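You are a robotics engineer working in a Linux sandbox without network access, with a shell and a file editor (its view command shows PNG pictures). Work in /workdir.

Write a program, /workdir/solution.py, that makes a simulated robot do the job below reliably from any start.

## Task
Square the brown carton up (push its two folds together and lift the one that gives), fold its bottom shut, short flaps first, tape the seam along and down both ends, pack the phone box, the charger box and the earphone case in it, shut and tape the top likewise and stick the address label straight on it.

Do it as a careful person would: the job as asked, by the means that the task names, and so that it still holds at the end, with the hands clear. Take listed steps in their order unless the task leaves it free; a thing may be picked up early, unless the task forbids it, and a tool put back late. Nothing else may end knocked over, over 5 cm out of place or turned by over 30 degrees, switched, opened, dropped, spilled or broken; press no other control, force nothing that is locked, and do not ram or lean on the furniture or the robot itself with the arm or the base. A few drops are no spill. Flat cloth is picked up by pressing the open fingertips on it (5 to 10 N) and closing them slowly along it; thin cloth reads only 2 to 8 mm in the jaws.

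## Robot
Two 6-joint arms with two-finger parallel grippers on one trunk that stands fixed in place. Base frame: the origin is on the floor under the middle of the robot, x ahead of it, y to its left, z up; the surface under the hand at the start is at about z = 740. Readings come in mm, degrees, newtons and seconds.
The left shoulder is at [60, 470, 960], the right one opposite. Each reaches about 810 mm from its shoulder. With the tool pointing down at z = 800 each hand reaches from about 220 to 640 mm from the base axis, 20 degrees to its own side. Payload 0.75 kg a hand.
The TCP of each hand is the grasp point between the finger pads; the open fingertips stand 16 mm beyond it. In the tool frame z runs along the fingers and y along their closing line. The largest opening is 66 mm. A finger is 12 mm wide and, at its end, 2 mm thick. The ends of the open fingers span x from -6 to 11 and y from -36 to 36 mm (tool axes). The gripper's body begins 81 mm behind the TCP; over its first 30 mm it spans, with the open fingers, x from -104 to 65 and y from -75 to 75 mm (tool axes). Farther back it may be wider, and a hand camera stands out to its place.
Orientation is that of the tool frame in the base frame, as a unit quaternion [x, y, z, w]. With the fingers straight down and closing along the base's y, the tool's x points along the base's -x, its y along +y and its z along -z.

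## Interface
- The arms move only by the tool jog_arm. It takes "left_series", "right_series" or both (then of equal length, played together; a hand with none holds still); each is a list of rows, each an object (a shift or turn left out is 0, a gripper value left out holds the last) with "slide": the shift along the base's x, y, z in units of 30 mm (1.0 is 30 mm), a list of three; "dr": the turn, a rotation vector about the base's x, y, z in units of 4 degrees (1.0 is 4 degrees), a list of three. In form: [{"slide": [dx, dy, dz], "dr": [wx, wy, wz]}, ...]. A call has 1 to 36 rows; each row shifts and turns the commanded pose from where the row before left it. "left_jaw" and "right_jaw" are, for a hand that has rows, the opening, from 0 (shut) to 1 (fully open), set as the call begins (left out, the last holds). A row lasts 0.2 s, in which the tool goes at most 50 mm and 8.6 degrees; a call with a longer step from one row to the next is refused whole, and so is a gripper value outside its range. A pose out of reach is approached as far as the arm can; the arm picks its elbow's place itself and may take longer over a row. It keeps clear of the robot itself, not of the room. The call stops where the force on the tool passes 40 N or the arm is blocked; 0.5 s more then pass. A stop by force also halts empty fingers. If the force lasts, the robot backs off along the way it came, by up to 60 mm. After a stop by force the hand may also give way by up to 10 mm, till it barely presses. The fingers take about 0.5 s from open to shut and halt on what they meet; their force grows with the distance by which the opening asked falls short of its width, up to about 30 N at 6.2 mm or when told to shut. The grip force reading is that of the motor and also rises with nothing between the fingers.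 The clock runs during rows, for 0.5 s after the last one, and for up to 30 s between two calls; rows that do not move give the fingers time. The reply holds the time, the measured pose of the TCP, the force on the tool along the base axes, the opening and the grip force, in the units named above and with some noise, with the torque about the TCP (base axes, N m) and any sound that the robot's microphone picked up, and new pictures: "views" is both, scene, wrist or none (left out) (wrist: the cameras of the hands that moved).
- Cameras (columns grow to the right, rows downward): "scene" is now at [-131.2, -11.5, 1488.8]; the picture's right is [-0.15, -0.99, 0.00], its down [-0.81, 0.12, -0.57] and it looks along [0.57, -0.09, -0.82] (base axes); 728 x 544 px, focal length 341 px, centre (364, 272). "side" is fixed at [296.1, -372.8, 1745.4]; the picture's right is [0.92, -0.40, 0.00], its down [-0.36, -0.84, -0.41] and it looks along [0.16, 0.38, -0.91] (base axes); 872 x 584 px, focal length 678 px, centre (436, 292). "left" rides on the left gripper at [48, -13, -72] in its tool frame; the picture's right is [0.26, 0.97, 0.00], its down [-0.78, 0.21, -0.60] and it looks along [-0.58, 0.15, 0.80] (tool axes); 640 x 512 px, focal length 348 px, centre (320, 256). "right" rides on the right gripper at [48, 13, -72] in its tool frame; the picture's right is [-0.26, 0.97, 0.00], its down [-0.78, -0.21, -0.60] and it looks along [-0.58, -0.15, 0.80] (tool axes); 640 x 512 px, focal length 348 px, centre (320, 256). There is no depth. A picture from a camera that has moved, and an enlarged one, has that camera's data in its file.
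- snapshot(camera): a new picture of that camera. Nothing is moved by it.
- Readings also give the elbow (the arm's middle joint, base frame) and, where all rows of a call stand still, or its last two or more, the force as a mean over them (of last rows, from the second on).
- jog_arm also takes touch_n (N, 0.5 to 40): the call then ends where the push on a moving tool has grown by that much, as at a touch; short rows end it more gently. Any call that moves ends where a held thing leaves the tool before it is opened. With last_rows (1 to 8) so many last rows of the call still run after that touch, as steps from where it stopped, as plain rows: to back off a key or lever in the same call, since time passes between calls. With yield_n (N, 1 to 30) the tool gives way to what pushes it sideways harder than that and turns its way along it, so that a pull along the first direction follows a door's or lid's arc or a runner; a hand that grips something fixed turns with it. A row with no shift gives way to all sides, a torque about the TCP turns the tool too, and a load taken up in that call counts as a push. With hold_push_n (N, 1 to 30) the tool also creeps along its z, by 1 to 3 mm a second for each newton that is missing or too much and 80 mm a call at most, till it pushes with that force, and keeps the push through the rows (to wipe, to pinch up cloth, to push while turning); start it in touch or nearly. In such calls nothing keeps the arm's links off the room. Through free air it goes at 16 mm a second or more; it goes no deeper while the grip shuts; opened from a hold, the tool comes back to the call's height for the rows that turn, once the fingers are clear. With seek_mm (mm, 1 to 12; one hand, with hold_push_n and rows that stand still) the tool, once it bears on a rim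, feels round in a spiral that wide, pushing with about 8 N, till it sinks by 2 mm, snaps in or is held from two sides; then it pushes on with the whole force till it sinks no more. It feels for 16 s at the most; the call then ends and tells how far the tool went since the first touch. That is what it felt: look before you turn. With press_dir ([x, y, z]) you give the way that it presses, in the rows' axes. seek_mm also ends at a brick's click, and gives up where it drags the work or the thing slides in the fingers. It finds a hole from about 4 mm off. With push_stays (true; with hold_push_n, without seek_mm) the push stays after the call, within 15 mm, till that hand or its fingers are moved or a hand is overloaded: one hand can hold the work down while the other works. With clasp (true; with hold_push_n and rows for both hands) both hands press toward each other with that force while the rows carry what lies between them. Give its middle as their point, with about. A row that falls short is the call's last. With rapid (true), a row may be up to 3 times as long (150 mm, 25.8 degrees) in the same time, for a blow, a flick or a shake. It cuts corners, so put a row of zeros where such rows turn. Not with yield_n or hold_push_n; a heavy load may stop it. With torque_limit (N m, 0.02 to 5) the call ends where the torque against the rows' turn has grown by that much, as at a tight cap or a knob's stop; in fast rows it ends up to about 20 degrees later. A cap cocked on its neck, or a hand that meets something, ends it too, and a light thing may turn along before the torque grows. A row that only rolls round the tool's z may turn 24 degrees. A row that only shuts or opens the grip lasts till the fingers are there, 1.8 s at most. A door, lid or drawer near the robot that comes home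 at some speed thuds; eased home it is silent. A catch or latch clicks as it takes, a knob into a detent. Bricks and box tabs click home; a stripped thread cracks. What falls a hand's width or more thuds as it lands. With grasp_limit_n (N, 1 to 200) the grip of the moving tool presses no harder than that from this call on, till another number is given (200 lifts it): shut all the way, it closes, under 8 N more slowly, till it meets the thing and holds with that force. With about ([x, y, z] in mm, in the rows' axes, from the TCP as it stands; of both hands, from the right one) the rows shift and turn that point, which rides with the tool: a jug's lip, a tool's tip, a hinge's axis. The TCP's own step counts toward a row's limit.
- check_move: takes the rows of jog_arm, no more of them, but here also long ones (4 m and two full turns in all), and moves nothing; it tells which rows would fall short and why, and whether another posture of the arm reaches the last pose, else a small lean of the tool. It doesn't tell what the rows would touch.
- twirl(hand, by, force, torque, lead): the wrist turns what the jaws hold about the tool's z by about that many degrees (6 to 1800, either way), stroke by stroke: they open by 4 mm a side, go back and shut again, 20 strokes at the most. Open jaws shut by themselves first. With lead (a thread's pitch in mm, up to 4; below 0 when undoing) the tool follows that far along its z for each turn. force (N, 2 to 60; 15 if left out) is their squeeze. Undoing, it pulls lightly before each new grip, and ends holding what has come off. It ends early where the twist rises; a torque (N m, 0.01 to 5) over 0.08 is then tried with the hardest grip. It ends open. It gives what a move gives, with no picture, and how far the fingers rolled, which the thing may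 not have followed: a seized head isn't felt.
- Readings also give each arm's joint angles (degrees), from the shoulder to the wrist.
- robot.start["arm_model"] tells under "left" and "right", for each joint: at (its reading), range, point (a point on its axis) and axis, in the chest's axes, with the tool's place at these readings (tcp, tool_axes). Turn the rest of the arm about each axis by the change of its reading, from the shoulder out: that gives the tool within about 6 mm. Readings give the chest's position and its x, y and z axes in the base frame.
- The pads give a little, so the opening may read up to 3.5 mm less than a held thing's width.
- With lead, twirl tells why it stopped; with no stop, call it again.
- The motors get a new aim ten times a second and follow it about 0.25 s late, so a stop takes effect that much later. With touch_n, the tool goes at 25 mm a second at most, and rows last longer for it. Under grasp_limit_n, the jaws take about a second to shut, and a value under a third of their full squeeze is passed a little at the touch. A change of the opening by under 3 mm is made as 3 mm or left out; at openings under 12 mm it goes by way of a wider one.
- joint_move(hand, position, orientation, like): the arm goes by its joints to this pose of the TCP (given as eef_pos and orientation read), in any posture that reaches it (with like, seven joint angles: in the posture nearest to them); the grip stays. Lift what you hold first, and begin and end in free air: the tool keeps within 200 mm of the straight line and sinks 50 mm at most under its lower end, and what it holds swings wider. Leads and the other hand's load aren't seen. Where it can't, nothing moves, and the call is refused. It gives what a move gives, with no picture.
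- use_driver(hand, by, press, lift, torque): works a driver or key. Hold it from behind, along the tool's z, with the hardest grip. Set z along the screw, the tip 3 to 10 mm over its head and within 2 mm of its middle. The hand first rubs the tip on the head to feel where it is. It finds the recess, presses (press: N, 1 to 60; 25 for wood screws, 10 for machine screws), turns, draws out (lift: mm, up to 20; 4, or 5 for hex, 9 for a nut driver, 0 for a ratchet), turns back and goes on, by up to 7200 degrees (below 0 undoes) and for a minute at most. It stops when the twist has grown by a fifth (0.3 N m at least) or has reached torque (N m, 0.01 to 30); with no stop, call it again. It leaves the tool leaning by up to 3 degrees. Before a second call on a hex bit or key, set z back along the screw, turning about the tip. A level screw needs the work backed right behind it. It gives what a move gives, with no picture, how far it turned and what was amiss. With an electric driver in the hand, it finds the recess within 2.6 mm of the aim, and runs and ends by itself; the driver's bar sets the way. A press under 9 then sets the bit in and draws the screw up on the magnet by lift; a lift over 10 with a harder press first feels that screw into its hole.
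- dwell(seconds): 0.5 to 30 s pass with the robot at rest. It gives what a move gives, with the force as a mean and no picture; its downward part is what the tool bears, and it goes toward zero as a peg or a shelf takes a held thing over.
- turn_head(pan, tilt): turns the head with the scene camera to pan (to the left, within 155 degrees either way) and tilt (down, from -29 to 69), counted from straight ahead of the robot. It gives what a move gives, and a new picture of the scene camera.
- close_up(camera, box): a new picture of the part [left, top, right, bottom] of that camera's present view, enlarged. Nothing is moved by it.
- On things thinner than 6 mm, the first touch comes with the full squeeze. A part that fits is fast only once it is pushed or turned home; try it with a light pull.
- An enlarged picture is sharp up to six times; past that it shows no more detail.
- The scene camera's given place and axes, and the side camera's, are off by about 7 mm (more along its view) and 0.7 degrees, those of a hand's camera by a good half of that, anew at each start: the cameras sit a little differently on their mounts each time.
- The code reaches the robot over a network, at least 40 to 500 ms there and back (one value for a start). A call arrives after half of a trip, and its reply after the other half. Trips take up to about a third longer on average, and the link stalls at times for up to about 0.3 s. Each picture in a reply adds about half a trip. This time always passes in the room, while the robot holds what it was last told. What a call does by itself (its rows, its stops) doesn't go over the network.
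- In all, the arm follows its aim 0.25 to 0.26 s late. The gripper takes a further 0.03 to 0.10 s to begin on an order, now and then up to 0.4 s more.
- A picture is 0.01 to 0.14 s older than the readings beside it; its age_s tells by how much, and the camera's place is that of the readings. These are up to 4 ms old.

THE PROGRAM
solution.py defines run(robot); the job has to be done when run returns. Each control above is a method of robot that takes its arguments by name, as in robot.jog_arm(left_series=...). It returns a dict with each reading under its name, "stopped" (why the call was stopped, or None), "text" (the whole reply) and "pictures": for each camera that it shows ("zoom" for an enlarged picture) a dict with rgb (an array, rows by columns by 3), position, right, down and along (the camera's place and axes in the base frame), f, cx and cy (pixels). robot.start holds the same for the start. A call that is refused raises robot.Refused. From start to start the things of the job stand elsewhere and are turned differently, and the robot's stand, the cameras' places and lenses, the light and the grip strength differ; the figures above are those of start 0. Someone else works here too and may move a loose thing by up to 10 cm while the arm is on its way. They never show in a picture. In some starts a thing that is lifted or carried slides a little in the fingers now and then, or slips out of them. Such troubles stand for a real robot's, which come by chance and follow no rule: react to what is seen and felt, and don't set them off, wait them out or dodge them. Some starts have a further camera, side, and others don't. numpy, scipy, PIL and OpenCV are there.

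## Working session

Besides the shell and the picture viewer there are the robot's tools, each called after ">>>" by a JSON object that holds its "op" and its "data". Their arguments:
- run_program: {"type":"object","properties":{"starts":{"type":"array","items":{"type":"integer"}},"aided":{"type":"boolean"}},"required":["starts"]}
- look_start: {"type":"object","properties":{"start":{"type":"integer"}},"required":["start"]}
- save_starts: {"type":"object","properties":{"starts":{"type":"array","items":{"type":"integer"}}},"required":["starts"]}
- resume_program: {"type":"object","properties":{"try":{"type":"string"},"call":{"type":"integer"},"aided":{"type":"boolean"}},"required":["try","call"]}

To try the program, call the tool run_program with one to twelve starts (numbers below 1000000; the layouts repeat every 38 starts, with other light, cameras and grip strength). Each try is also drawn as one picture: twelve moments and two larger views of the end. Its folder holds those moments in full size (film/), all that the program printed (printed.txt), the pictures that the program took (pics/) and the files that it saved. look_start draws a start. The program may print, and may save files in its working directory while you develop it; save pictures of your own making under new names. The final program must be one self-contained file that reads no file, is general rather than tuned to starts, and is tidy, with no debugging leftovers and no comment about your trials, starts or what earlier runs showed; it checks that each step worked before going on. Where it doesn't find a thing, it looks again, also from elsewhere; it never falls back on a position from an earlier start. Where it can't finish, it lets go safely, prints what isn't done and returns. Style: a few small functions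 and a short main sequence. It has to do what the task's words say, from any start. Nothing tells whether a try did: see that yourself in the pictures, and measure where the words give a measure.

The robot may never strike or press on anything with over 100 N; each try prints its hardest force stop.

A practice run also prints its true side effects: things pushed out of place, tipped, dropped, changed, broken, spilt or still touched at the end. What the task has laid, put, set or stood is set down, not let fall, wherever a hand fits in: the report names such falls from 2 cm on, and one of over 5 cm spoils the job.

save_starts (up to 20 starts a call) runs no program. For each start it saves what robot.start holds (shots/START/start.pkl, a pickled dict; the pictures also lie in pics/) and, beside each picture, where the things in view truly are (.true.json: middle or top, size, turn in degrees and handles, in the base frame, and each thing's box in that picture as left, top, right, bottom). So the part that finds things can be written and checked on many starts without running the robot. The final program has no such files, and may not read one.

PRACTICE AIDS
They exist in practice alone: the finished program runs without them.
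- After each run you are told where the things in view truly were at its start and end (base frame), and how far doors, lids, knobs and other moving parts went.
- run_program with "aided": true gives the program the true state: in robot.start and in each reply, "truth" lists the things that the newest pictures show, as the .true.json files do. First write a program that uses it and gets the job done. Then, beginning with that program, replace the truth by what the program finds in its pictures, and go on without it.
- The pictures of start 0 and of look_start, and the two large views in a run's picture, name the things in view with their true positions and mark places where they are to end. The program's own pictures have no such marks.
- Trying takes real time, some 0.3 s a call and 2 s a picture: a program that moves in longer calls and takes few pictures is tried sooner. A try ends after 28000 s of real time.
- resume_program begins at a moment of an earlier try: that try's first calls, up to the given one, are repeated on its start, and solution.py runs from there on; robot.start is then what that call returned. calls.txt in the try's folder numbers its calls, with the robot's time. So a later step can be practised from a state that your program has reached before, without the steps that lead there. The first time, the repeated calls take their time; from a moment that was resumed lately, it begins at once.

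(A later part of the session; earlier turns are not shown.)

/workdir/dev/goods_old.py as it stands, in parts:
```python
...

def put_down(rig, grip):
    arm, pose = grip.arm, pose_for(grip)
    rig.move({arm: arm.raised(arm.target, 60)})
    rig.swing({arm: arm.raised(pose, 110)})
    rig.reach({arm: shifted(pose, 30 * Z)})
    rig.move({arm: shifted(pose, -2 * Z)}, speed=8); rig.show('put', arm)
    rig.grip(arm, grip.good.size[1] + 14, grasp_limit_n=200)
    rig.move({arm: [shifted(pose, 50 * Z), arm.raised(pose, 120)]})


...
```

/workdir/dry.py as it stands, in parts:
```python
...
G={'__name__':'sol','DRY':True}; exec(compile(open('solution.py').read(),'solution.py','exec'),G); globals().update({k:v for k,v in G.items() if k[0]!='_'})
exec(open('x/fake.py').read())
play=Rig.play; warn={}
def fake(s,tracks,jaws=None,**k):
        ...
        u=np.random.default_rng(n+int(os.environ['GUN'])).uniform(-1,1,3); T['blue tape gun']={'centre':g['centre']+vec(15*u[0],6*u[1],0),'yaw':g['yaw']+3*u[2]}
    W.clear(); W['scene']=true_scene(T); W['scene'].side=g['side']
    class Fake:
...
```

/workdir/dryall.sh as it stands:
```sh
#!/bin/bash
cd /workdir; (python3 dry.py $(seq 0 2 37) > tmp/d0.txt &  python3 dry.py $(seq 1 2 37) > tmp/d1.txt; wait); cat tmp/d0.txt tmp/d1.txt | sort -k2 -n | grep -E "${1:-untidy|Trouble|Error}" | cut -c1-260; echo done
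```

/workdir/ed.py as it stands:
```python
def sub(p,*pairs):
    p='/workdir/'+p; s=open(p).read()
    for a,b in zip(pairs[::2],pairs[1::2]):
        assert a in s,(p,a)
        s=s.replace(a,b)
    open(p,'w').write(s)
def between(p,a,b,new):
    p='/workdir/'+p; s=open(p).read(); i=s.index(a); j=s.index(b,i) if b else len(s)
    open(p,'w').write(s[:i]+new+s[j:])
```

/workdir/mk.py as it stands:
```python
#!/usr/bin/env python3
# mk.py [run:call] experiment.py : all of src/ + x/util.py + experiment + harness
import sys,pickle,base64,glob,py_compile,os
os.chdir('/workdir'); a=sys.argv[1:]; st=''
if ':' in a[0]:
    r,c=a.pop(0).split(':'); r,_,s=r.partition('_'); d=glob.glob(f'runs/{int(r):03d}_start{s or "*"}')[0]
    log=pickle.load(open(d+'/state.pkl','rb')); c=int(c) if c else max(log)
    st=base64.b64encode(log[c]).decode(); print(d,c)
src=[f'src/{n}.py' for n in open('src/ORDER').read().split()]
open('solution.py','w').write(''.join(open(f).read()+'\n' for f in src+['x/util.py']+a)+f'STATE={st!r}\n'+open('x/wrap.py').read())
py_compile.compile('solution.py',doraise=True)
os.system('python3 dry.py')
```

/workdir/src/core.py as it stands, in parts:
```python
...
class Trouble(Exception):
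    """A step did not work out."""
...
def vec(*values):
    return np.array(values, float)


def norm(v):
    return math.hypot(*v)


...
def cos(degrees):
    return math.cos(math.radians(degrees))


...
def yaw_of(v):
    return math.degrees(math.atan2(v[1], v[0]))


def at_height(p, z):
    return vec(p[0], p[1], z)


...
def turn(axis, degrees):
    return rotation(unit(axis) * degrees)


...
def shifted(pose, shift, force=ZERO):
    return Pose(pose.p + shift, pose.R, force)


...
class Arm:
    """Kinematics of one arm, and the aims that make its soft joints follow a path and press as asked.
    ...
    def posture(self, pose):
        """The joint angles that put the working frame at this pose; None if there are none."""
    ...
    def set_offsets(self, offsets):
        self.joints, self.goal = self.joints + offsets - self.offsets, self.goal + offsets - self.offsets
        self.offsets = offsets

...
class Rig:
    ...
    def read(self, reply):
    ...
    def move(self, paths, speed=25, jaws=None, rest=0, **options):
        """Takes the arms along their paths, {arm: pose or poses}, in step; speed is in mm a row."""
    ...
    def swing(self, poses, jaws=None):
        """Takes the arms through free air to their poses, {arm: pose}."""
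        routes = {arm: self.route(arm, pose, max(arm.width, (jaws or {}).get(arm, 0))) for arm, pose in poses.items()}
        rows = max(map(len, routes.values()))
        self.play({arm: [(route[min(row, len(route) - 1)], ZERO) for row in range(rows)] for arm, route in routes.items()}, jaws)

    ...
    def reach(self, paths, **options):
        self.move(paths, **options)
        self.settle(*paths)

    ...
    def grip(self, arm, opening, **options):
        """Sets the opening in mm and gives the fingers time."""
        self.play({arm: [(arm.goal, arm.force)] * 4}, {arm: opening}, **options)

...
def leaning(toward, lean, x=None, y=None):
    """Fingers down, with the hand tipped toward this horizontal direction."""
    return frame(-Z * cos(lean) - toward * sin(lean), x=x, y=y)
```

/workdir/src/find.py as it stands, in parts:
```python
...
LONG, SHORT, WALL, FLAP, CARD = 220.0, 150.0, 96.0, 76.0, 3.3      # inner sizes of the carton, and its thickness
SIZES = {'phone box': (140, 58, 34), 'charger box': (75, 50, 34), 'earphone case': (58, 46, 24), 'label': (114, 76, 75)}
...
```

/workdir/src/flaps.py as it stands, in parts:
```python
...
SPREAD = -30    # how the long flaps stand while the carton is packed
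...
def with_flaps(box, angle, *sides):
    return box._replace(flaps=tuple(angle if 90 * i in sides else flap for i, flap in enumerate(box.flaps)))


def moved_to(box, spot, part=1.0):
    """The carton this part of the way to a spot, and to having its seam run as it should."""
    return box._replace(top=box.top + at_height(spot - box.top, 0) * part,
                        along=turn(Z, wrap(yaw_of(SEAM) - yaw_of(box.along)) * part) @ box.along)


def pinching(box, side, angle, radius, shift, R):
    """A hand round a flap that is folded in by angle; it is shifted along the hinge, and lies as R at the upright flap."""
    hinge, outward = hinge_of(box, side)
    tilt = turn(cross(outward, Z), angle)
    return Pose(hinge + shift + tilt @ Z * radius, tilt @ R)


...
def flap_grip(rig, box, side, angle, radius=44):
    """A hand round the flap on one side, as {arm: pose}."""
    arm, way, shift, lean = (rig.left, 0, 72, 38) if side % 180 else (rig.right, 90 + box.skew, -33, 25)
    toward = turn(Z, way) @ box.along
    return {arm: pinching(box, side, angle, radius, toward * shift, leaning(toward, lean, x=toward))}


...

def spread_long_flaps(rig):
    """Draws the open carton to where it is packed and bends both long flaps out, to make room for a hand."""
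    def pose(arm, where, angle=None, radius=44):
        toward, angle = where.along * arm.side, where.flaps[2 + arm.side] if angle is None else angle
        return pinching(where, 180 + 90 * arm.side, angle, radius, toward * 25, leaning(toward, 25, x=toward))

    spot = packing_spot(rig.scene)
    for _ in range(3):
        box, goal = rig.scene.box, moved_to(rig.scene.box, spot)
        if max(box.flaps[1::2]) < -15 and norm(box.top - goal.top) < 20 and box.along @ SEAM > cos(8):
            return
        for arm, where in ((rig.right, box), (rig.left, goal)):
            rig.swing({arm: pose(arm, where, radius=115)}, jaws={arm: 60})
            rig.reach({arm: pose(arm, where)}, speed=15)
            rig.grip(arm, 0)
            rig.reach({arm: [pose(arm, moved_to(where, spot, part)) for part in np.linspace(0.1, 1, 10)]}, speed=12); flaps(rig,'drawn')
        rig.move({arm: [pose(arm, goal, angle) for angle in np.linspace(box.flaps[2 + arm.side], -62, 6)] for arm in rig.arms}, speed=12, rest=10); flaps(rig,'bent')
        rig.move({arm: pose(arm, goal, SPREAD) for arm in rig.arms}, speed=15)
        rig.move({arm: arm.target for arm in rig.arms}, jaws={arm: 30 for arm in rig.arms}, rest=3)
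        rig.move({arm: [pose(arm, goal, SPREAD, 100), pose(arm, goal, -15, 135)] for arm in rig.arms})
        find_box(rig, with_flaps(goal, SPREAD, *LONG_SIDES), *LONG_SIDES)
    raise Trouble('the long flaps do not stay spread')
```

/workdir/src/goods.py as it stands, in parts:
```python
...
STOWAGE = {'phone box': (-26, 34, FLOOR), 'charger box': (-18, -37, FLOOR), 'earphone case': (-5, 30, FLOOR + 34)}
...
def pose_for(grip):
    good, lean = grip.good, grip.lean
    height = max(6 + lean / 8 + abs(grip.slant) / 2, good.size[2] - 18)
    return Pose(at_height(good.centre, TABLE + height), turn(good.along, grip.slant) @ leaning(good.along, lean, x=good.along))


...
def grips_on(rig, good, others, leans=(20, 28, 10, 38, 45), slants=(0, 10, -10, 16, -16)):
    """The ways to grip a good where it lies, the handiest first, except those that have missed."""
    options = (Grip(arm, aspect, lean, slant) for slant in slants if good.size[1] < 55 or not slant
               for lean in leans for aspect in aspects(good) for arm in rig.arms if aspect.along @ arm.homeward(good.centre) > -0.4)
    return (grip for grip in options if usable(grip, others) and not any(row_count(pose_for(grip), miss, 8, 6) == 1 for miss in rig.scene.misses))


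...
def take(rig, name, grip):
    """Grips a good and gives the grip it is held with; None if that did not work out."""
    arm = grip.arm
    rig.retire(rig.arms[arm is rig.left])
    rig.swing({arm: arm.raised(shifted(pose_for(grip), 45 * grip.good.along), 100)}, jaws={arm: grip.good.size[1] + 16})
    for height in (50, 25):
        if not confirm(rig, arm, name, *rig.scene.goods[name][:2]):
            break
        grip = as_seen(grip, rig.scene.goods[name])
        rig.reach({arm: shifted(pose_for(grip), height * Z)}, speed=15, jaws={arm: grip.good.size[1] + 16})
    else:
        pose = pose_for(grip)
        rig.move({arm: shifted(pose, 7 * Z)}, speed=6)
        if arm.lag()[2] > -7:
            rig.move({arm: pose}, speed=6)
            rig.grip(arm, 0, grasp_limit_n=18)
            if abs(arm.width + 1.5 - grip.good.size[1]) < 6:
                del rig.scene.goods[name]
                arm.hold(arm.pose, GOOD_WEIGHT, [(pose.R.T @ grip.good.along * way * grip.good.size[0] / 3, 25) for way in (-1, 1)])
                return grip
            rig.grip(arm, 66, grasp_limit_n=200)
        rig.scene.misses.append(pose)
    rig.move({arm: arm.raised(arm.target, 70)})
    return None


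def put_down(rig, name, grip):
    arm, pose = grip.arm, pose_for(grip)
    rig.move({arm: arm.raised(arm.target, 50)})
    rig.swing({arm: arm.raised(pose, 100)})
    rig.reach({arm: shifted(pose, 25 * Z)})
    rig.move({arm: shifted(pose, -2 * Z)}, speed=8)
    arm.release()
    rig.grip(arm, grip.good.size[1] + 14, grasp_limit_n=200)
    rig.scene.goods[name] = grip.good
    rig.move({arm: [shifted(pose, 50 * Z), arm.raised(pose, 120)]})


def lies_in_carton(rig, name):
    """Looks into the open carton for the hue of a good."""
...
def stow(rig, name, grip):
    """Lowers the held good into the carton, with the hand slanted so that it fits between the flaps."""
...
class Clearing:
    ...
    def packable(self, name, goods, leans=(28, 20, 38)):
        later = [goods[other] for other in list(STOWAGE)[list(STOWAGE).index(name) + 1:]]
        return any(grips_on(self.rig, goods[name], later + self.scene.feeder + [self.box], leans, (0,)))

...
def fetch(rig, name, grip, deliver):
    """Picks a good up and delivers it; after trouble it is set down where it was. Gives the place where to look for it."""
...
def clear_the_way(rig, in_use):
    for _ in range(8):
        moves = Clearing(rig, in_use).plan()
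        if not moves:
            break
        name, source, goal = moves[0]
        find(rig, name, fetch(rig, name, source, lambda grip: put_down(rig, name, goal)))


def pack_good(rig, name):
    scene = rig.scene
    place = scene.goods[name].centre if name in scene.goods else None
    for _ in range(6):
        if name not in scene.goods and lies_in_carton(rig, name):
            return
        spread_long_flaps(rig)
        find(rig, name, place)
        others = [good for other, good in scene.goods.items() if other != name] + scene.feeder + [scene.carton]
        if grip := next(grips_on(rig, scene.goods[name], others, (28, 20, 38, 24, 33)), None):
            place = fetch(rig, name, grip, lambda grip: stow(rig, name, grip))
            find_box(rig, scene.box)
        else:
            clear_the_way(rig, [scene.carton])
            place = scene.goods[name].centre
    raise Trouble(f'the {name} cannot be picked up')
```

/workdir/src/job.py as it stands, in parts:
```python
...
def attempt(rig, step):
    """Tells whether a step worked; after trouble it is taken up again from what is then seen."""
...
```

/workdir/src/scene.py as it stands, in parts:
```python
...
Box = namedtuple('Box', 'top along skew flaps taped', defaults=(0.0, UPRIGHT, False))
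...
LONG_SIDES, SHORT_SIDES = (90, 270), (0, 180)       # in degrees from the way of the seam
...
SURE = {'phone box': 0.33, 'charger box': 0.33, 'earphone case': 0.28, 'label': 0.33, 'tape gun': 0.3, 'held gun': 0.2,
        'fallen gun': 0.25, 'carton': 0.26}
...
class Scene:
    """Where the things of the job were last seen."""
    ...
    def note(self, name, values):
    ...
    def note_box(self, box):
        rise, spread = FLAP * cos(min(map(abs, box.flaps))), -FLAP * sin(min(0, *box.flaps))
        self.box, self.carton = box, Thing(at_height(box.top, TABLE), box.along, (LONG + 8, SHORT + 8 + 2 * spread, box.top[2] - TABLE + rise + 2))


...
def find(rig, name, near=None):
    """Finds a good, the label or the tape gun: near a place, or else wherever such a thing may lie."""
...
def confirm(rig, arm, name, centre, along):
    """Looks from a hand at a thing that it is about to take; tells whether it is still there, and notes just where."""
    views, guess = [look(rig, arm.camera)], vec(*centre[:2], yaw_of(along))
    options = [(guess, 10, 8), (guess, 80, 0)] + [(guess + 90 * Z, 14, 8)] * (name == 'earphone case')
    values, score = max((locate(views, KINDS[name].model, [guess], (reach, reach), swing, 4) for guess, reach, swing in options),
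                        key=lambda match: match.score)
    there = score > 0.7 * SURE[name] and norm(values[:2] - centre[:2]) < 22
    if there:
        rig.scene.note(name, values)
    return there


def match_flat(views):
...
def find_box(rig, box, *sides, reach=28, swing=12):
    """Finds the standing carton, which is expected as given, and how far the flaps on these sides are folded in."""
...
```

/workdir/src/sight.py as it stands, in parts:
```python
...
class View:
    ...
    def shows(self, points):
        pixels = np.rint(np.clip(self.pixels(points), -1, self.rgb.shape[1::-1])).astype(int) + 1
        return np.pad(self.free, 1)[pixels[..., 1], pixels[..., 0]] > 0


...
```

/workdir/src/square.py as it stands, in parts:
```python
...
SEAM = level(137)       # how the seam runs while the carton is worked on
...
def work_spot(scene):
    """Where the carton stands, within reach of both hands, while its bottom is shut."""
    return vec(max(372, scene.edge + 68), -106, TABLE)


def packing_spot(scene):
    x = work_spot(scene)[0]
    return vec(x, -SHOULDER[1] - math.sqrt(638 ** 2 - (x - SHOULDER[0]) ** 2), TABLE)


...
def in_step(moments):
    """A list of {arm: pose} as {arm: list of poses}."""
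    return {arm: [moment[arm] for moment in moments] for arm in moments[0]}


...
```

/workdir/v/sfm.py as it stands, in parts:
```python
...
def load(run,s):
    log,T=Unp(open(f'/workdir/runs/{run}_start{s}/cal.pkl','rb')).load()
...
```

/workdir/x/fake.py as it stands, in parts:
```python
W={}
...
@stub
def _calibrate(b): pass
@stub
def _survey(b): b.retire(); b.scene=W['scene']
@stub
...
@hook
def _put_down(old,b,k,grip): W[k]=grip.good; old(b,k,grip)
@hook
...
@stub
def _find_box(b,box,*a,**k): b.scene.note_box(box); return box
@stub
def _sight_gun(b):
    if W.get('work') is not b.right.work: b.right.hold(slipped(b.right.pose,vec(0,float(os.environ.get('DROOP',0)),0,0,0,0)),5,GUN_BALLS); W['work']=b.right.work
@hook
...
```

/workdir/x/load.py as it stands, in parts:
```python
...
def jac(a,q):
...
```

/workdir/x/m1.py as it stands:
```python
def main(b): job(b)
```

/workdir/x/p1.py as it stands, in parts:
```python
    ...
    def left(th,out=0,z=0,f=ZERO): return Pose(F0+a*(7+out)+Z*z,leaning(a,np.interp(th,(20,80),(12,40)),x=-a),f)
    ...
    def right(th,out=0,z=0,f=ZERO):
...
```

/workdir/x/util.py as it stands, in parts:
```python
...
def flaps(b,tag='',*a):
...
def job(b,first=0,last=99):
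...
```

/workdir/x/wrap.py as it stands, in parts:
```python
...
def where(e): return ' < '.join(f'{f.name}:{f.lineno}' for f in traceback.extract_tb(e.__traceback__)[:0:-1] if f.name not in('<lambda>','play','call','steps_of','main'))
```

```bash
cd /workdir && cat > tmp/e.py <<'E'
from ed import *
sub('src/scene.py','''tells whether it is still there, and notes just where."""''','''tells whether it is still there, and notes where it is if that shows."""''',
'''    there = score > 0.7 * SURE[name] and norm(values[:2] - centre[:2]) < 22
    if there:
        rig.scene.note(name, values)
    return there
''','''    there = score > 0.7 * SURE[name] and norm(values[:2] - centre[:2]) < 22
    rig.scene.goods.pop(name, None)
    if there or score > SURE[name]:
        rig.scene.note(name, values)
    return there
''')
sub('src/goods.py','''        pose = pose_for(grip)
        rig.move({arm: shifted(pose, 7 * Z)}, speed=6)
''','''        pose = pose_for(grip)
        del rig.scene.goods[name]
        rig.move({arm: shifted(pose, 7 * Z)}, speed=6)
''','''                del rig.scene.goods[name]
                arm.hold''','''                arm.hold''',
'''def put_down(rig, name, grip):''','''def put_down(rig, grip):''','''    rig.scene.goods[name] = grip.good
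    rig.move({arm: [shifted''','''    rig.move({arm: [shifted''','''            put_down(rig, name, grip)''','''            put_down(rig, grip)''',
'''[goods[other] for other in list(STOWAGE)[list(STOWAGE).index(name) + 1:]]''','''[good for other, good in goods.items() if list(STOWAGE).index(other) > list(STOWAGE).index(name)]''',
'''        find(rig, name, fetch(rig, name, source, lambda grip: put_down(rig, name, goal)))
''','''        place = fetch(rig, name, source, lambda grip: put_down(rig, goal))
        if name not in rig.scene.goods:
            find(rig, name, place)
''')
s=open('src/goods.py').read(); s=s[:s.index('def pack_good')]+'''def pack_good(rig, name):
    scene, place = rig.scene, None
    for _ in range(7):
        if name not in scene.goods:
            if lies_in_carton(rig, name):
                return
            find(rig, name, place)
        spread_long_flaps(rig)
        others = [good for other, good in scene.goods.items() if other != name] + scene.feeder + [scene.carton]
        if grip := next(grips_on(rig, scene.goods[name], others, (28, 20, 38, 24, 33)), None):
            place = fetch(rig, name, grip, lambda grip: stow(rig, name, grip))
            find_box(rig, scene.box)
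        else:
            clear_the_way(rig, [scene.carton])
    raise Trouble(f'the {name} cannot be picked up')
'''
open('src/goods.py','w').write(s)
sub('x/fake.py','def _put_down(old,b,k,grip): W[k]=grip.good; old(b,k,grip)','def _put_down(old,b,grip): W[next(k for k in STOWAGE if SIZES[k][2]==grip.good.size[2] and max(SIZES[k])==max(grip.good.size))]=grip.good; old(b,grip)',
'''def _find_box(b,box,*a,**k): b.scene.note_box(box); return box''','''def _find_box(b,box,*a,**k):
    if 'FUZZ' in os.environ and (a or k) and not b.left.busy and not b.right.busy:
        u=W['rng'].uniform(-1,1,3); box=box._replace(top=box.top+vec(u[0],u[1],0)*9,along=turn(Z,6*u[2])@box.along)
    b.scene.note_box(box); return box''',
'''def _calibrate(b): pass''','''def _calibrate(b):
    if 'FUZZ' in os.environ:
        for a in b.arms: a.set_offsets(W['rng'].uniform(-1,1,6)*(2,1,1,5,5,5))''')
sub('dry.py',"W['scene'].side=g['side']","W['scene'].side=g['side']; W['scene'].back={3:612,6:624,13:632,31:630,33:620,5:660,7:660}.get(n,696); W['rng']=np.random.default_rng([n,int(os.environ.get('FUZZ',0))])")
E
PYTHONPATH=. python3 tmp/e.py; ./mk.py x/m1.py;  time FUZZ=1 ./dryall.sh "untidy|Trouble|Error|WALL|Dropped"
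```

```text
Trouble: the right hand cannot reach [ 318. -181.  871.]
dry 25 Trouble('the right hand cannot reach [ 318. -181.  871.]') solve:207 < move:327 < spread_long_flaps:1747 < pack_good:1528 < attempt:2290 < dev_trouble:2443 < attempt:2293 < job:2448 186 (l views_of 43/94/15)
Trouble: the right hand cannot reach [ 318. -181.  871.]
Trouble: the right hand cannot reach [ 318. -181.  871.]
Trouble: the right hand cannot reach [ 318. -181.  871.]
Trouble: the right hand cannot reach [ 318. -181.  871.]
Trouble: the right hand cannot reach [ 318. -181.  871.]
Trouble: the right hand cannot reach [ 318. -181.  871.]
Trouble: the right hand cannot reach [ 318. -181.  871.]
Trouble: the right hand cannot reach [ 318. -181.  871.]
Trouble: the right hand cannot reach [ 318. -181.  871.]
Trouble: the right hand cannot reach [ 318. -181.  871.]
Trouble: the right hand cannot reach [ 318. -181.  871.]
Trouble: the right hand cannot reach [ 318. -181.  871.]
Trouble: the right hand cannot reach [ 318. -181.  871.]
Trouble: the right hand cannot reach [ 318. -181.  871.]
Trouble: the right hand cannot reach [ 318. -181.  871.]
Trouble: the right hand cannot reach [ 318. -181.  871.]
Trouble: the right hand cannot reach [ 318. -181.  871.]
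Trouble: the right hand cannot reach [ 320. -179.  873.]
Trouble: the right hand cannot reach [ 320. -179.  873.]
Trouble: the right hand cannot reach [ 320. -179.  873.]
Trouble: the right hand cannot reach [ 320. -179.  873.]
Trouble: the right hand cannot reach [ 320. -179.  873.]
Trouble: the right hand cannot reach [ 320. -179.  873.]
Trouble: the right hand cannot reach [ 320. -179.  873.]
Trouble: the right hand cannot reach [ 320. -179.  873.]
Trouble: the right hand cannot reach [ 320. -179.  873.]
Trouble: the right hand cannot reach [ 320. -179.  873.]
Trouble: the right hand cannot reach [ 320. -179.  873.]
Trouble: the right hand cannot reach [ 320. -179.  873.]
Trouble: the right hand cannot reach [ 320. -179.  873.]
Trouble: the right hand cannot reach [ 320. -179.  873.]
Trouble: the right hand cannot reach [ 320. -179.  873.]
Trouble: the right hand cannot reach [ 320. -179.  873.]
Trouble: the right hand cannot reach [ 349. -162.  871.]
Trouble: the right hand cannot reach [455. -28. 949.]
dry 0 Trouble('the right hand cannot reach [ 318. -181.  871.]') solve:207 < move:327 < spread_long_flaps:1747 < pack_good:1528 < attempt:2290 < dev_trouble:2443 < attempt:2293 < job:2448 185 (l views_of 43/94/15)
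dry 1 Trouble('the right hand cannot reach [ 318. -181.  871.]') solve:207 < move:327 < spread_long_flaps:1747 < pack_good:1528 < attempt:2290 < dev_trouble:2443 < attempt:2293 < job:2448 201 (slide [ 0. 60. 28.]) (l turn_over 110/16/170) (l views_of 42/94/15)
dry 2 Trouble('the right hand cannot reach [ 318. -181.  871.]') solve:207 < move:327 < spread_long_flaps:1747 < pack_good:1528 < attempt:2290 < dev_trouble:2443 < attempt:2293 < job:2448 201 (slide [ 0. 40. 16.]) (l views_of 42/94/15)
dry 4 Trouble('the right hand cannot reach [ 320. -179.  873.]') solve:207 < move:327 < spread_long_flaps:1747 < pack_good:1528 < attempt:2290 < dev_trouble:2443 < attempt:2293 < job:2448 168 (l turn_over 109/18/166)
dry 5 Trouble('the right hand cannot reach [ 320. -179.  873.]') solve:207 < move:327 < spread_long_flaps:1747 < pack_good:1528 < attempt:2290 < dev_trouble:2443 < attempt:2293 < job:2448 185 (slide [ 0. 20.  0.]) (l turn_over 109/19/164) (l views_of 42/94/15)
dry 6 Trouble('the right hand cannot reach [ 318. -181.  871.]') solve:207 < move:327 < spread_long_flaps:1747 < pack_good:1528 < attempt:2290 < dev_trouble:2443 < attempt:2293 < job:2448 194 (l views_of 42/94/15)
dry 7 Trouble('the right hand cannot reach [ 318. -181.  871.]') solve:207 < move:327 < spread_long_flaps:1747 < pack_good:1528 < attempt:2290 < dev_trouble:2443 < attempt:2293 < job:2448 176 (slide [-40.  60.   8.])
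dry 8 Trouble('the right hand cannot reach [ 320. -179.  873.]') solve:207 < move:327 < spread_long_flaps:1747 < pack_good:1528 < attempt:2290 < dev_trouble:2443 < attempt:2293 < job:2448 194 (l views_of 43/94/15)
dry 9 Trouble('the right hand cannot reach [ 318. -181.  871.]') solve:207 < move:327 < spread_long_flaps:1747 < pack_good:1528 < attempt:2290 < dev_trouble:2443 < attempt:2293 < job:2448 159
dry 10 Trouble('the right hand cannot reach [ 320. -179.  873.]') solve:207 < move:327 < spread_long_flaps:1747 < pack_good:1528 < attempt:2290 < dev_trouble:2443 < attempt:2293 < job:2448 160
dry 11 Trouble('the right hand cannot reach [ 320. -179.  873.]') solve:207 < move:327 < spread_long_flaps:1747 < pack_good:1528 < attempt:2290 < dev_trouble:2443 < attempt:2293 < job:2448 168
dry 12 Trouble('the right hand cannot reach [ 318. -181.  871.]') solve:207 < move:327 < spread_long_flaps:1747 < pack_good:1528 < attempt:2290 < dev_trouble:2443 < attempt:2293 < job:2448 176 (l turn_over 112/18/168)
dry 13 Trouble('the right hand cannot reach [ 318. -181.  871.]') solve:207 < move:327 < spread_long_flaps:1747 < pack_good:1528 < attempt:2290 < dev_trouble:2443 < attempt:2293 < job:2448 176 (l turn_over 112/16/172) (l views_of 43/94/15)
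dry 14 Trouble('the right hand cannot reach [ 320. -179.  873.]') solve:207 < move:327 < spread_long_flaps:1747 < pack_good:1528 < attempt:2290 < dev_trouble:2443 < attempt:2293 < job:2448 187 (l views_of 43/94/15)
dry 15 Trouble('the right hand cannot reach [ 320. -179.  873.]') solve:207 < move:327 < spread_long_flaps:1747 < pack_good:1528 < attempt:2290 < dev_trouble:2443 < attempt:2293 < job:2448 184 (slide [ 0. 20. 16.])
dry 16 Trouble('the right hand cannot reach [ 320. -179.  873.]') solve:207 < move:327 < spread_long_flaps:1747 < pack_good:1528 < attempt:2290 < dev_trouble:2443 < attempt:2293 < job:2448 168
dry 17 Trouble('the right hand cannot reach [ 320. -179.  873.]') solve:207 < move:327 < spread_long_flaps:1747 < pack_good:1528 < attempt:2290 < dev_trouble:2443 < attempt:2293 < job:2448 179 (l views_of 42/94/15)
dry 18 Trouble('the right hand cannot reach [ 320. -179.  873.]') solve:207 < move:327 < spread_long_flaps:1747 < pack_good:1528 < attempt:2290 < dev_trouble:2443 < attempt:2293 < job:2448 160 (l turn_over 111/19/166)
dry 19 Trouble('the right hand cannot reach [ 349. -162.  871.]') solve:207 < move:327 < spread_long_flaps:1747 < pack_good:1528 < attempt:2290 < dev_trouble:2443 < attempt:2293 < job:2448 193 (l push_short_flaps 42/58/11) (slide [-40.  20.   4.]) (l views_of 
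dry 20 Trouble('the right hand cannot reach [ 320. -179.  873.]') solve:207 < move:327 < spread_long_flaps:1747 < pack_good:1528 < attempt:2290 < dev_trouble:2443 < attempt:2293 < job:2448 168 (l turn_over 107/17/168)
dry 22 Trouble('the right hand cannot reach [ 318. -181.  871.]') solve:207 < move:327 < spread_long_flaps:1747 < pack_good:1528 < attempt:2290 < dev_trouble:2443 < attempt:2293 < job:2448 186 (l turn_over 108/17/169) (l views_of 44/94/15)
dry 23 Trouble('the right hand cannot reach [ 320. -179.  873.]') solve:207 < move:327 < spread_long_flaps:1747 < pack_good:1528 < attempt:2290 < dev_trouble:2443 < attempt:2293 < job:2448 175 (slide [ 0. 20. 12.])
dry 24 Trouble('the right hand cannot reach [ 318. -181.  871.]') solve:207 < move:327 < spread_long_flaps:1747 < pack_good:1528 < attempt:2290 < dev_trouble:2443 < attempt:2293 < job:2448 185 (l views_of 43/94/15)
dry 25 Trouble('the right hand cannot reach [ 318. -181.  871.]') solve:207 < move:327 < spread_long_flaps:1747 < pack_good:1528 < attempt:2290 < dev_trouble:2443 < attempt:2293 < job:2448 185 (l turn_over 108/16/171) (l views_of 43/94/15)
dry 26 Trouble('the right hand cannot reach [ 318. -181.  871.]') solve:207 < move:327 < spread_long_flaps:1747 < pack_good:1528 < attempt:2290 < dev_trouble:2443 < attempt:2293 < job:2448 174
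dry 27 Trouble('the right hand cannot reach [ 318. -181.  871.]') solve:207 < move:327 < spread_long_flaps:1747 < pack_good:1528 < attempt:2290 < dev_trouble:2443 < attempt:2293 < job:2448 185 (l views_of 43/94/15)
dry 28 Trouble('the right hand cannot reach [ 318. -181.  871.]') solve:207 < move:327 < spread_long_flaps:1747 < pack_good:1528 < attempt:2290 < dev_trouble:2443 < attempt:2293 < job:2448 177
dry 29 Trouble('the right hand cannot reach [ 318. -181.  871.]') solve:207 < move:327 < spread_long_flaps:1747 < pack_good:1528 < attempt:2290 < dev_trouble:2443 < attempt:2293 < job:2448 185 (l views_of 43/94/15)
dry 30 Trouble('the right hand cannot reach [ 320. -179.  873.]') solve:207 < move:327 < spread_long_flaps:1747 < pack_good:1528 < attempt:2290 < dev_trouble:2443 < attempt:2293 < job:2448 184 (l views_of 43/94/15)
dry 31 Trouble('the right hand cannot reach [ 320. -179.  873.]') solve:207 < move:327 < spread_long_flaps:1747 < pack_good:1528 < attempt:2290 < dev_trouble:2443 < attempt:2293 < job:2448 160
dry 32 Trouble('the right hand cannot reach [ 320. -179.  873.]') solve:207 < move:327 < spread_long_flaps:1747 < pack_good:1528 < attempt:2290 < dev_trouble:2443 < attempt:2293 < job:2448 177 (l views_of 43/94/15)
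dry 33 Trouble('the right hand cannot reach [ 318. -181.  871.]') solve:207 < move:327 < spread_long_flaps:1747 < pack_good:1528 < attempt:2290 < dev_trouble:2443 < attempt:2293 < job:2448 160
dry 35 Trouble('the right hand cannot reach [455. -28. 949.]') solve:207 < route:336 < swing:351 < bend_flap:1589 < break_creases:1605 < fold_short_flaps:1643 < fold_top:1719 < seal:2116 < attempt:2290 < dev_trouble:2443 < attempt:2293 < job:2448 209 (l views_
dry 36 Trouble('the right hand cannot reach [ 318. -181.  871.]') solve:207 < move:327 < spread_long_flaps:1747 < pack_good:1528 < attempt:2290 < dev_trouble:2443 < attempt:2293 < job:2448 200 (slide [ 0. 20.  0.]) (l views_of 43/94/15)
dry 37 Trouble('the right hand cannot reach [ 320. -179.  873.]') solve:207 < move:327 < spread_long_flaps:1747 < pack_good:1528 < attempt:2290 < dev_trouble:2443 < attempt:2293 < job:2448 191 (l views_of 44/94/15)
done
real	3m7.238s
user	5m40.849s
sys	0m0.438s
```

```bash
cd /workdir && python3 -c "
import pickle; d=pickle.load(open('shots/0/start.pkl','rb'))
for j in d['arm_model']['right']['joints'] if 'joints' in d['arm_model']['right'] else d['arm_model']['right']: print(j.get('range') if isinstance(j,dict) else j,end=' ')
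"; cat > tmp/e.py <<'E'
from ed import *
s=open('src/flaps.py').read(); s=s[:s.index('def spread_long_flaps')]+'''def round_long_flap(box, arm, angle, radius=44, flip=1):
    """A hand round the middle of its long flap; flipped, the right one reaches it while the carton stands crosswise."""
    toward = box.along * arm.side
    return pinching(box, 180 + 90 * arm.side, angle, radius, toward * 25, leaning(toward, 25, x=box.along * flip))


def draw_to(rig, arm, box, spot, flip=1):
    """Pinches a long flap and draws the carton by it to a spot, with its seam running as it should."""
    angle = box.flaps[2 + arm.side]
    rig.swing({arm: round_long_flap(box, arm, angle, 115, flip)}, jaws={arm: 60})
    rig.reach({arm: round_long_flap(box, arm, angle, 44, flip)}, speed=15)
    rig.grip(arm, 0)
    rig.reach({arm: [round_long_flap(moved_to(box, spot, part), arm, angle, 44, flip) for part in np.linspace(0.1, 1, 10)]}, speed=12); flaps(rig,'drawn')


def spread_long_flaps(rig):
    """Draws the open carton to where it is packed and bends both long flaps out, to make room for a hand."""
    def hands(angle, radius=44):
        return {arm: round_long_flap(goal, arm, angle, radius) for arm in rig.arms}

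    spot = packing_spot(rig.scene)
    for _ in range(5):
        box, goal = rig.scene.box, moved_to(rig.scene.box, spot)
        if max(box.flaps[1::2]) < -15 and norm(box.top - goal.top) < 20 and box.along @ SEAM > cos(8):
            return
        if box.along @ SEAM < cos(35):
            draw_to(rig, rig.right, box, spot, -1)
            rig.grip(rig.right, 30)
            rig.move({rig.right: round_long_flap(goal, rig.right, box.flaps[1], 125, -1)})
            find_box(rig, goal)
            continue
        draw_to(rig, rig.right, box, spot)
        draw_to(rig, rig.left, goal, spot)
        rig.move({arm: [round_long_flap(goal, arm, angle) for angle in np.linspace(box.flaps[2 + arm.side], -62, 6)] for arm in rig.arms},
                 speed=12, rest=10); flaps(rig,'bent')
        rig.move(hands(SPREAD), speed=15)
        rig.move(hands(SPREAD), jaws={arm: 30 for arm in rig.arms}, rest=3)
        rig.move(in_step([hands(SPREAD, 100), hands(-15, 135)]))
        find_box(rig, with_flaps(goal, SPREAD, *LONG_SIDES), *LONG_SIDES)
    raise Trouble('the long flaps do not stay spread')
'''
open('src/flaps.py','w').write(s)
sub('dryall.sh','cat tmp/d0.txt tmp/d1.txt | sort -k2 -n | grep -E "${1:-untidy|Trouble|Error}" | cut -c1-260','cat tmp/d0.txt tmp/d1.txt | grep ^dry | sort -k2 -n | grep -E "${1:-untidy|Trouble|Error|WALL|Dropped}" | sed "s/< attempt.*job:[0-9]*//" | cut -c1-230 | head -12; cat tmp/d0.txt tmp/d1.txt | python3 margins.py')
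open('margins.py','w').write('''import sys,re
W={}
for k,a,b,c in re.findall(r'\\(([lr] \\S+) (\\d+)/(\\d+)/(\\d+)\\)',sys.stdin.read()): W.setdefault(k,[]).append((int(a),int(b),int(c)))
print(*[f'{k} x{len(v)} {min(x[0] for x in v)}/{min(x[1] for x in v)}/{max(x[2] for x in v)};' for k,v in W.items()])
''')
E
PYTHONPATH=. python3 tmp/e.py; ./mk.py x/m1.py;  time FUZZ=1 ./dryall.sh
```

```text
at range point axis slides tcp tool_axes dry 25 ok 359 (l views_of 43/94/15)
dry 35 Trouble('the right hand cannot reach [455. -28. 949.]') solve:207 < route:336 < swing:351 < bend_flap:1589 < break_creases:1605 < fold_short_flaps:1643 < fold_top:1719 < seal:2134  209 (l views_of 43/94/15)
l views_of x38 40/94/15; l turn_over x11 107/14/174; l bend_flap x1 109/9/69; r bend_flap x3 32/90/79; l push_short_flaps x1 42/58/11;
done
real	3m57.777s
user	7m31.977s
sys	0m0.464s
```

```bash
cd /workdir && python3 -c "
import pickle; d=pickle.load(open('shots/0/start.pkl','rb')); print(d['arm_model']['right']['range'])"; grep -E 'bend_flap' tmp/d0.txt tmp/d1.txt | cut -c1-200; cat > tmp/a.py <<'E'
exec(open('v/base.py').read())
class R: pass
r=R(); r.left,r.right=Arm('left'),Arm('right')
def q(arm,p):
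    q=arm.posture(p); return '      -       ' if q is None else f'{q[2]:3.0f}/{q[3]:4.0f}/{q[4]:2.0f}/{q[5]:4.0f}'
for edge in (235,285,335):
    sc=Scene(); sc.edge=edge
    for nm,spot,z in(('work',work_spot(sc),912),('pack',packing_spot(sc),838),('work',work_spot(sc),838)):
        box=Box(at_height(spot,z),SEAM)
        print(edge,nm,z,spot[:2].round(),*[q(*list(flap_grip(r,box,side,0,rad).items())[0]) for side in(0,270,90) for rad in(115,44)],sep=' | ')
E
python3 tmp/a.py
```

```text
[[-175.0, 175.0], [-104.0, 70.0], [0.0, 0.0], [2.0, 178.0], [-175.0, 175.0], [-105.0, 126.0], [-175.0, 175.0]]
tmp/d0.txt:dry 8 ok 361 (l views_of 43/94/15) (l bend_flap 109/9/69)
tmp/d0.txt:dry 34 ok 342 (l turn_over 111/14/174) (l views_of 43/94/15) (r bend_flap 32/92/77)
tmp/d1.txt:dry 3 ok 340 (l views_of 44/94/15) (r bend_flap 34/92/78)
tmp/d1.txt:dry 21 ok 347 (slide [0. 0. 8.]) (l turn_over 110/16/172) (l views_of 43/94/15) (r bend_flap 37/90/79)
tmp/d1.txt:dry 35 Trouble('the right hand cannot reach [455. -28. 949.]') solve:207 < route:336 < swing:351 < bend_flap:1589 < break_creases:1605 < fold_short_flaps:1643 < fold_top:1719 < seal:2134 < 
235 | work | 912 | [ 372. -106.] |  76/  -8/64/  19 |  87/  -9/51/  22 |  81/ -15/47/  24 |  90/ -19/36/  29 |  57/ -23/61/  40 |  69/ -27/50/  47
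235 | pack | 838 | [372. -87.] |  82/ -10/53/  23 |  89/ -12/41/  26 |  95/ -18/33/  28 | 101/ -27/22/  38 |  76/ -28/47/  48 |  82/ -35/37/  57
235 | work | 838 | [ 372. -106.] |  87/  -9/51/  22 |  94/ -12/39/  25 |  91/ -19/35/  30 |  97/ -27/24/  39 |  69/ -27/49/  47 |  76/ -33/40/  55
285 | work | 912 | [ 372. -106.] |  76/  -8/64/  19 |  87/  -9/51/  22 |  81/ -15/47/  24 |  90/ -19/36/  29 |  57/ -23/61/  40 |  69/ -27/50/  47
285 | pack | 838 | [372. -87.] |  82/ -10/53/  23 |  89/ -12/41/  26 |  95/ -18/33/  28 | 101/ -27/22/  38 |  76/ -28/47/  48 |  82/ -35/37/  57
285 | work | 838 | [ 372. -106.] |  87/  -9/51/  22 |  94/ -12/39/  25 |  91/ -19/35/  30 |  97/ -27/24/  39 |  69/ -27/49/  47 |  76/ -33/40/  55
335 | work | 912 | [ 403. -106.] |  72/  -6/65/  15 |  83/  -7/52/  17 |  76/ -12/48/  19 |  86/ -15/36/  23 |  54/ -21/61/  36 |  66/ -25/49/  42
335 | pack | 838 | [403. -68.] |  72/  -8/56/  19 |  80/ -10/45/  21 |  95/ -13/32/  20 | 101/ -20/21/  28 |  79/ -26/44/  44 |  85/ -33/34/  53
335 | work | 838 | [ 403. -106.] |  83/  -7/52/  17 |  90/  -9/40/  19 |  86/ -15/36/  23 |  92/ -21/25/  30 |  66/ -25/49/  42 |  73/ -30/39/  50
```

```bash
cd /workdir && cat > x/dbg.py <<'E'
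@hook
def _bend_flap(old,b,box,goal,side,bend): print('bend',box.top.round(),round(yaw_of(box.along)),box.flaps,side); old(b,box,goal,side,bend)
@hook
def _pack_good(old,b,name): print(name,list(b.scene.goods)); old(b,name)
def main(b): job(b)
E
./mk.py x/dbg.py >/dev/null; FUZZ=1 ./dry.py 35 34 | cut -c1-150
```

```text
bend [ 370. -114.  912.] 138 (0, 0, 0, 0) 0
bend [ 379. -109.  912.] 142 (29.0, 0, 0, 0) 180
bend [ 379. -104.  912.] 133 (92, 0, 92, 0) 270
bend [ 381. -104.  912.] 142 (92, 0, 92, 25.0) 90
bend [ 373. -111.  838.] 62 (0, 0, 0, 0) 0
Trouble: the right hand cannot reach [455. -28. 949.]
dry 35 Trouble('the right hand cannot reach [455. -28. 949.]') solve:207 < route:336 < swing:351 < bend_flap:1589 < _bend_flap:2469 < break_creases:16
bend [ 373. -114.  912.] 136 (0, 0, 0, 0) 0
bend [ 371. -113.  912.] 141 (29.0, 0, 0, 0) 180
bend [ 377. -117.  912.] 138 (92, 0, 92, 0) 270
bend [ 374. -108.  912.] 133 (92, 0, 92, 25.0) 90
bend [ 370. -111.  838.] 69 (0, 0, 0, 0) 0
bend [ 369. -114.  838.] 133 (29.0, 0, 0, 0) 180
bend [ 377. -112.  838.] 136 (92, 0, 92, 0) 270
dry 34 ok 342 (l turn_over 111/14/174) (l views_of 43/94/15) (r bend_flap 32/92/77)
```

```bash
cd /workdir && cat > x/dbg.py <<'E'
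@hook
def _spread_long_flaps(old,b): print('spread',list(b.scene.goods)); old(b)
@hook
def _turn_over(old,b): print('turn',list(b.scene.goods)); old(b)
@hook
def _take(old,b,k,g): print('take',k); return old(b,k,g)
def main(b): job(b)
E
./mk.py x/dbg.py; FUZZ=1 ./dry.py 34 | cut -c1-150; grep -n "def _find\b\|def _find(" -A2 x/fake.py; grep -n "put_down" x/fake.py
```

```text
take phone box
take earphone case
turn ['charger box']
spread ['charger box']
take charger box
dry 25 ok 359 (l views_of 43/94/15)
take phone box
take charger box
take earphone case
turn []
dry 34 ok 342 (l turn_over 111/14/174) (l views_of 43/94/15) (r bend_flap 32/92/77)
10:def _find(b,k,near=None):
11-    if k in W: b.scene.note(k,(*W[k].centre[:2],yaw_of(W[k].along)+90*(W[k].size[0]<W[k].size[1])))
12-@stub
19:def _put_down(old,b,grip): W[next(k for k in STOWAGE if SIZES[k][2]==grip.good.size[2] and max(SIZES[k])==max(grip.good.size))]=grip.good; old(b,grip)
```

```bash
cd /workdir && grep -n "def clear_the_way" -A12 src/goods.py; sed -n 1,22p x/fake.py
```

```text
199:def clear_the_way(rig, in_use):
200-    for _ in range(8):
201-        moves = Clearing(rig, in_use).plan()
202-        if not moves:
203-            break
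204-        name, source, goal = moves[0]
205-        place = fetch(rig, name, source, lambda grip: put_down(rig, goal))
206-        if name not in rig.scene.goods:
207-            find(rig, name, place)
208-
209-
210-def pack_good(rig, name):
211-    scene, place = rig.scene, None
W={}
def stub(f): G[f.__name__[1:]]=f
@stub
def _calibrate(b):
    if 'FUZZ' in os.environ:
        for a in b.arms: a.set_offsets(W['rng'].uniform(-1,1,6)*(2,1,1,5,5,5))
@stub
def _survey(b): b.retire(); b.scene=W['scene']
@stub
def _find(b,k,near=None):
    if k in W: b.scene.note(k,(*W[k].centre[:2],yaw_of(W[k].along)+90*(W[k].size[0]<W[k].size[1])))
@stub
def _find_fallen_gun(b): b.retire(); return b.scene.gun
@hook
def _slide_gun(old,b,gs): g=b.scene.gun; r=old(b,gs); warn.setdefault('slide',np.round([*(b.scene.gun.p-g.p)[:2],norm(turn_between(g.R,b.scene.gun.R))])); return r
@stub
def _confirm(*a): return True
@hook
def _put_down(old,b,grip): W[next(k for k in STOWAGE if SIZES[k][2]==grip.good.size[2] and max(SIZES[k])==max(grip.good.size))]=grip.good; old(b,grip)
@hook
def _drag_paths(old,arm,stops): W['flat']=stops[-1]; return old(arm,stops)
@stub
```

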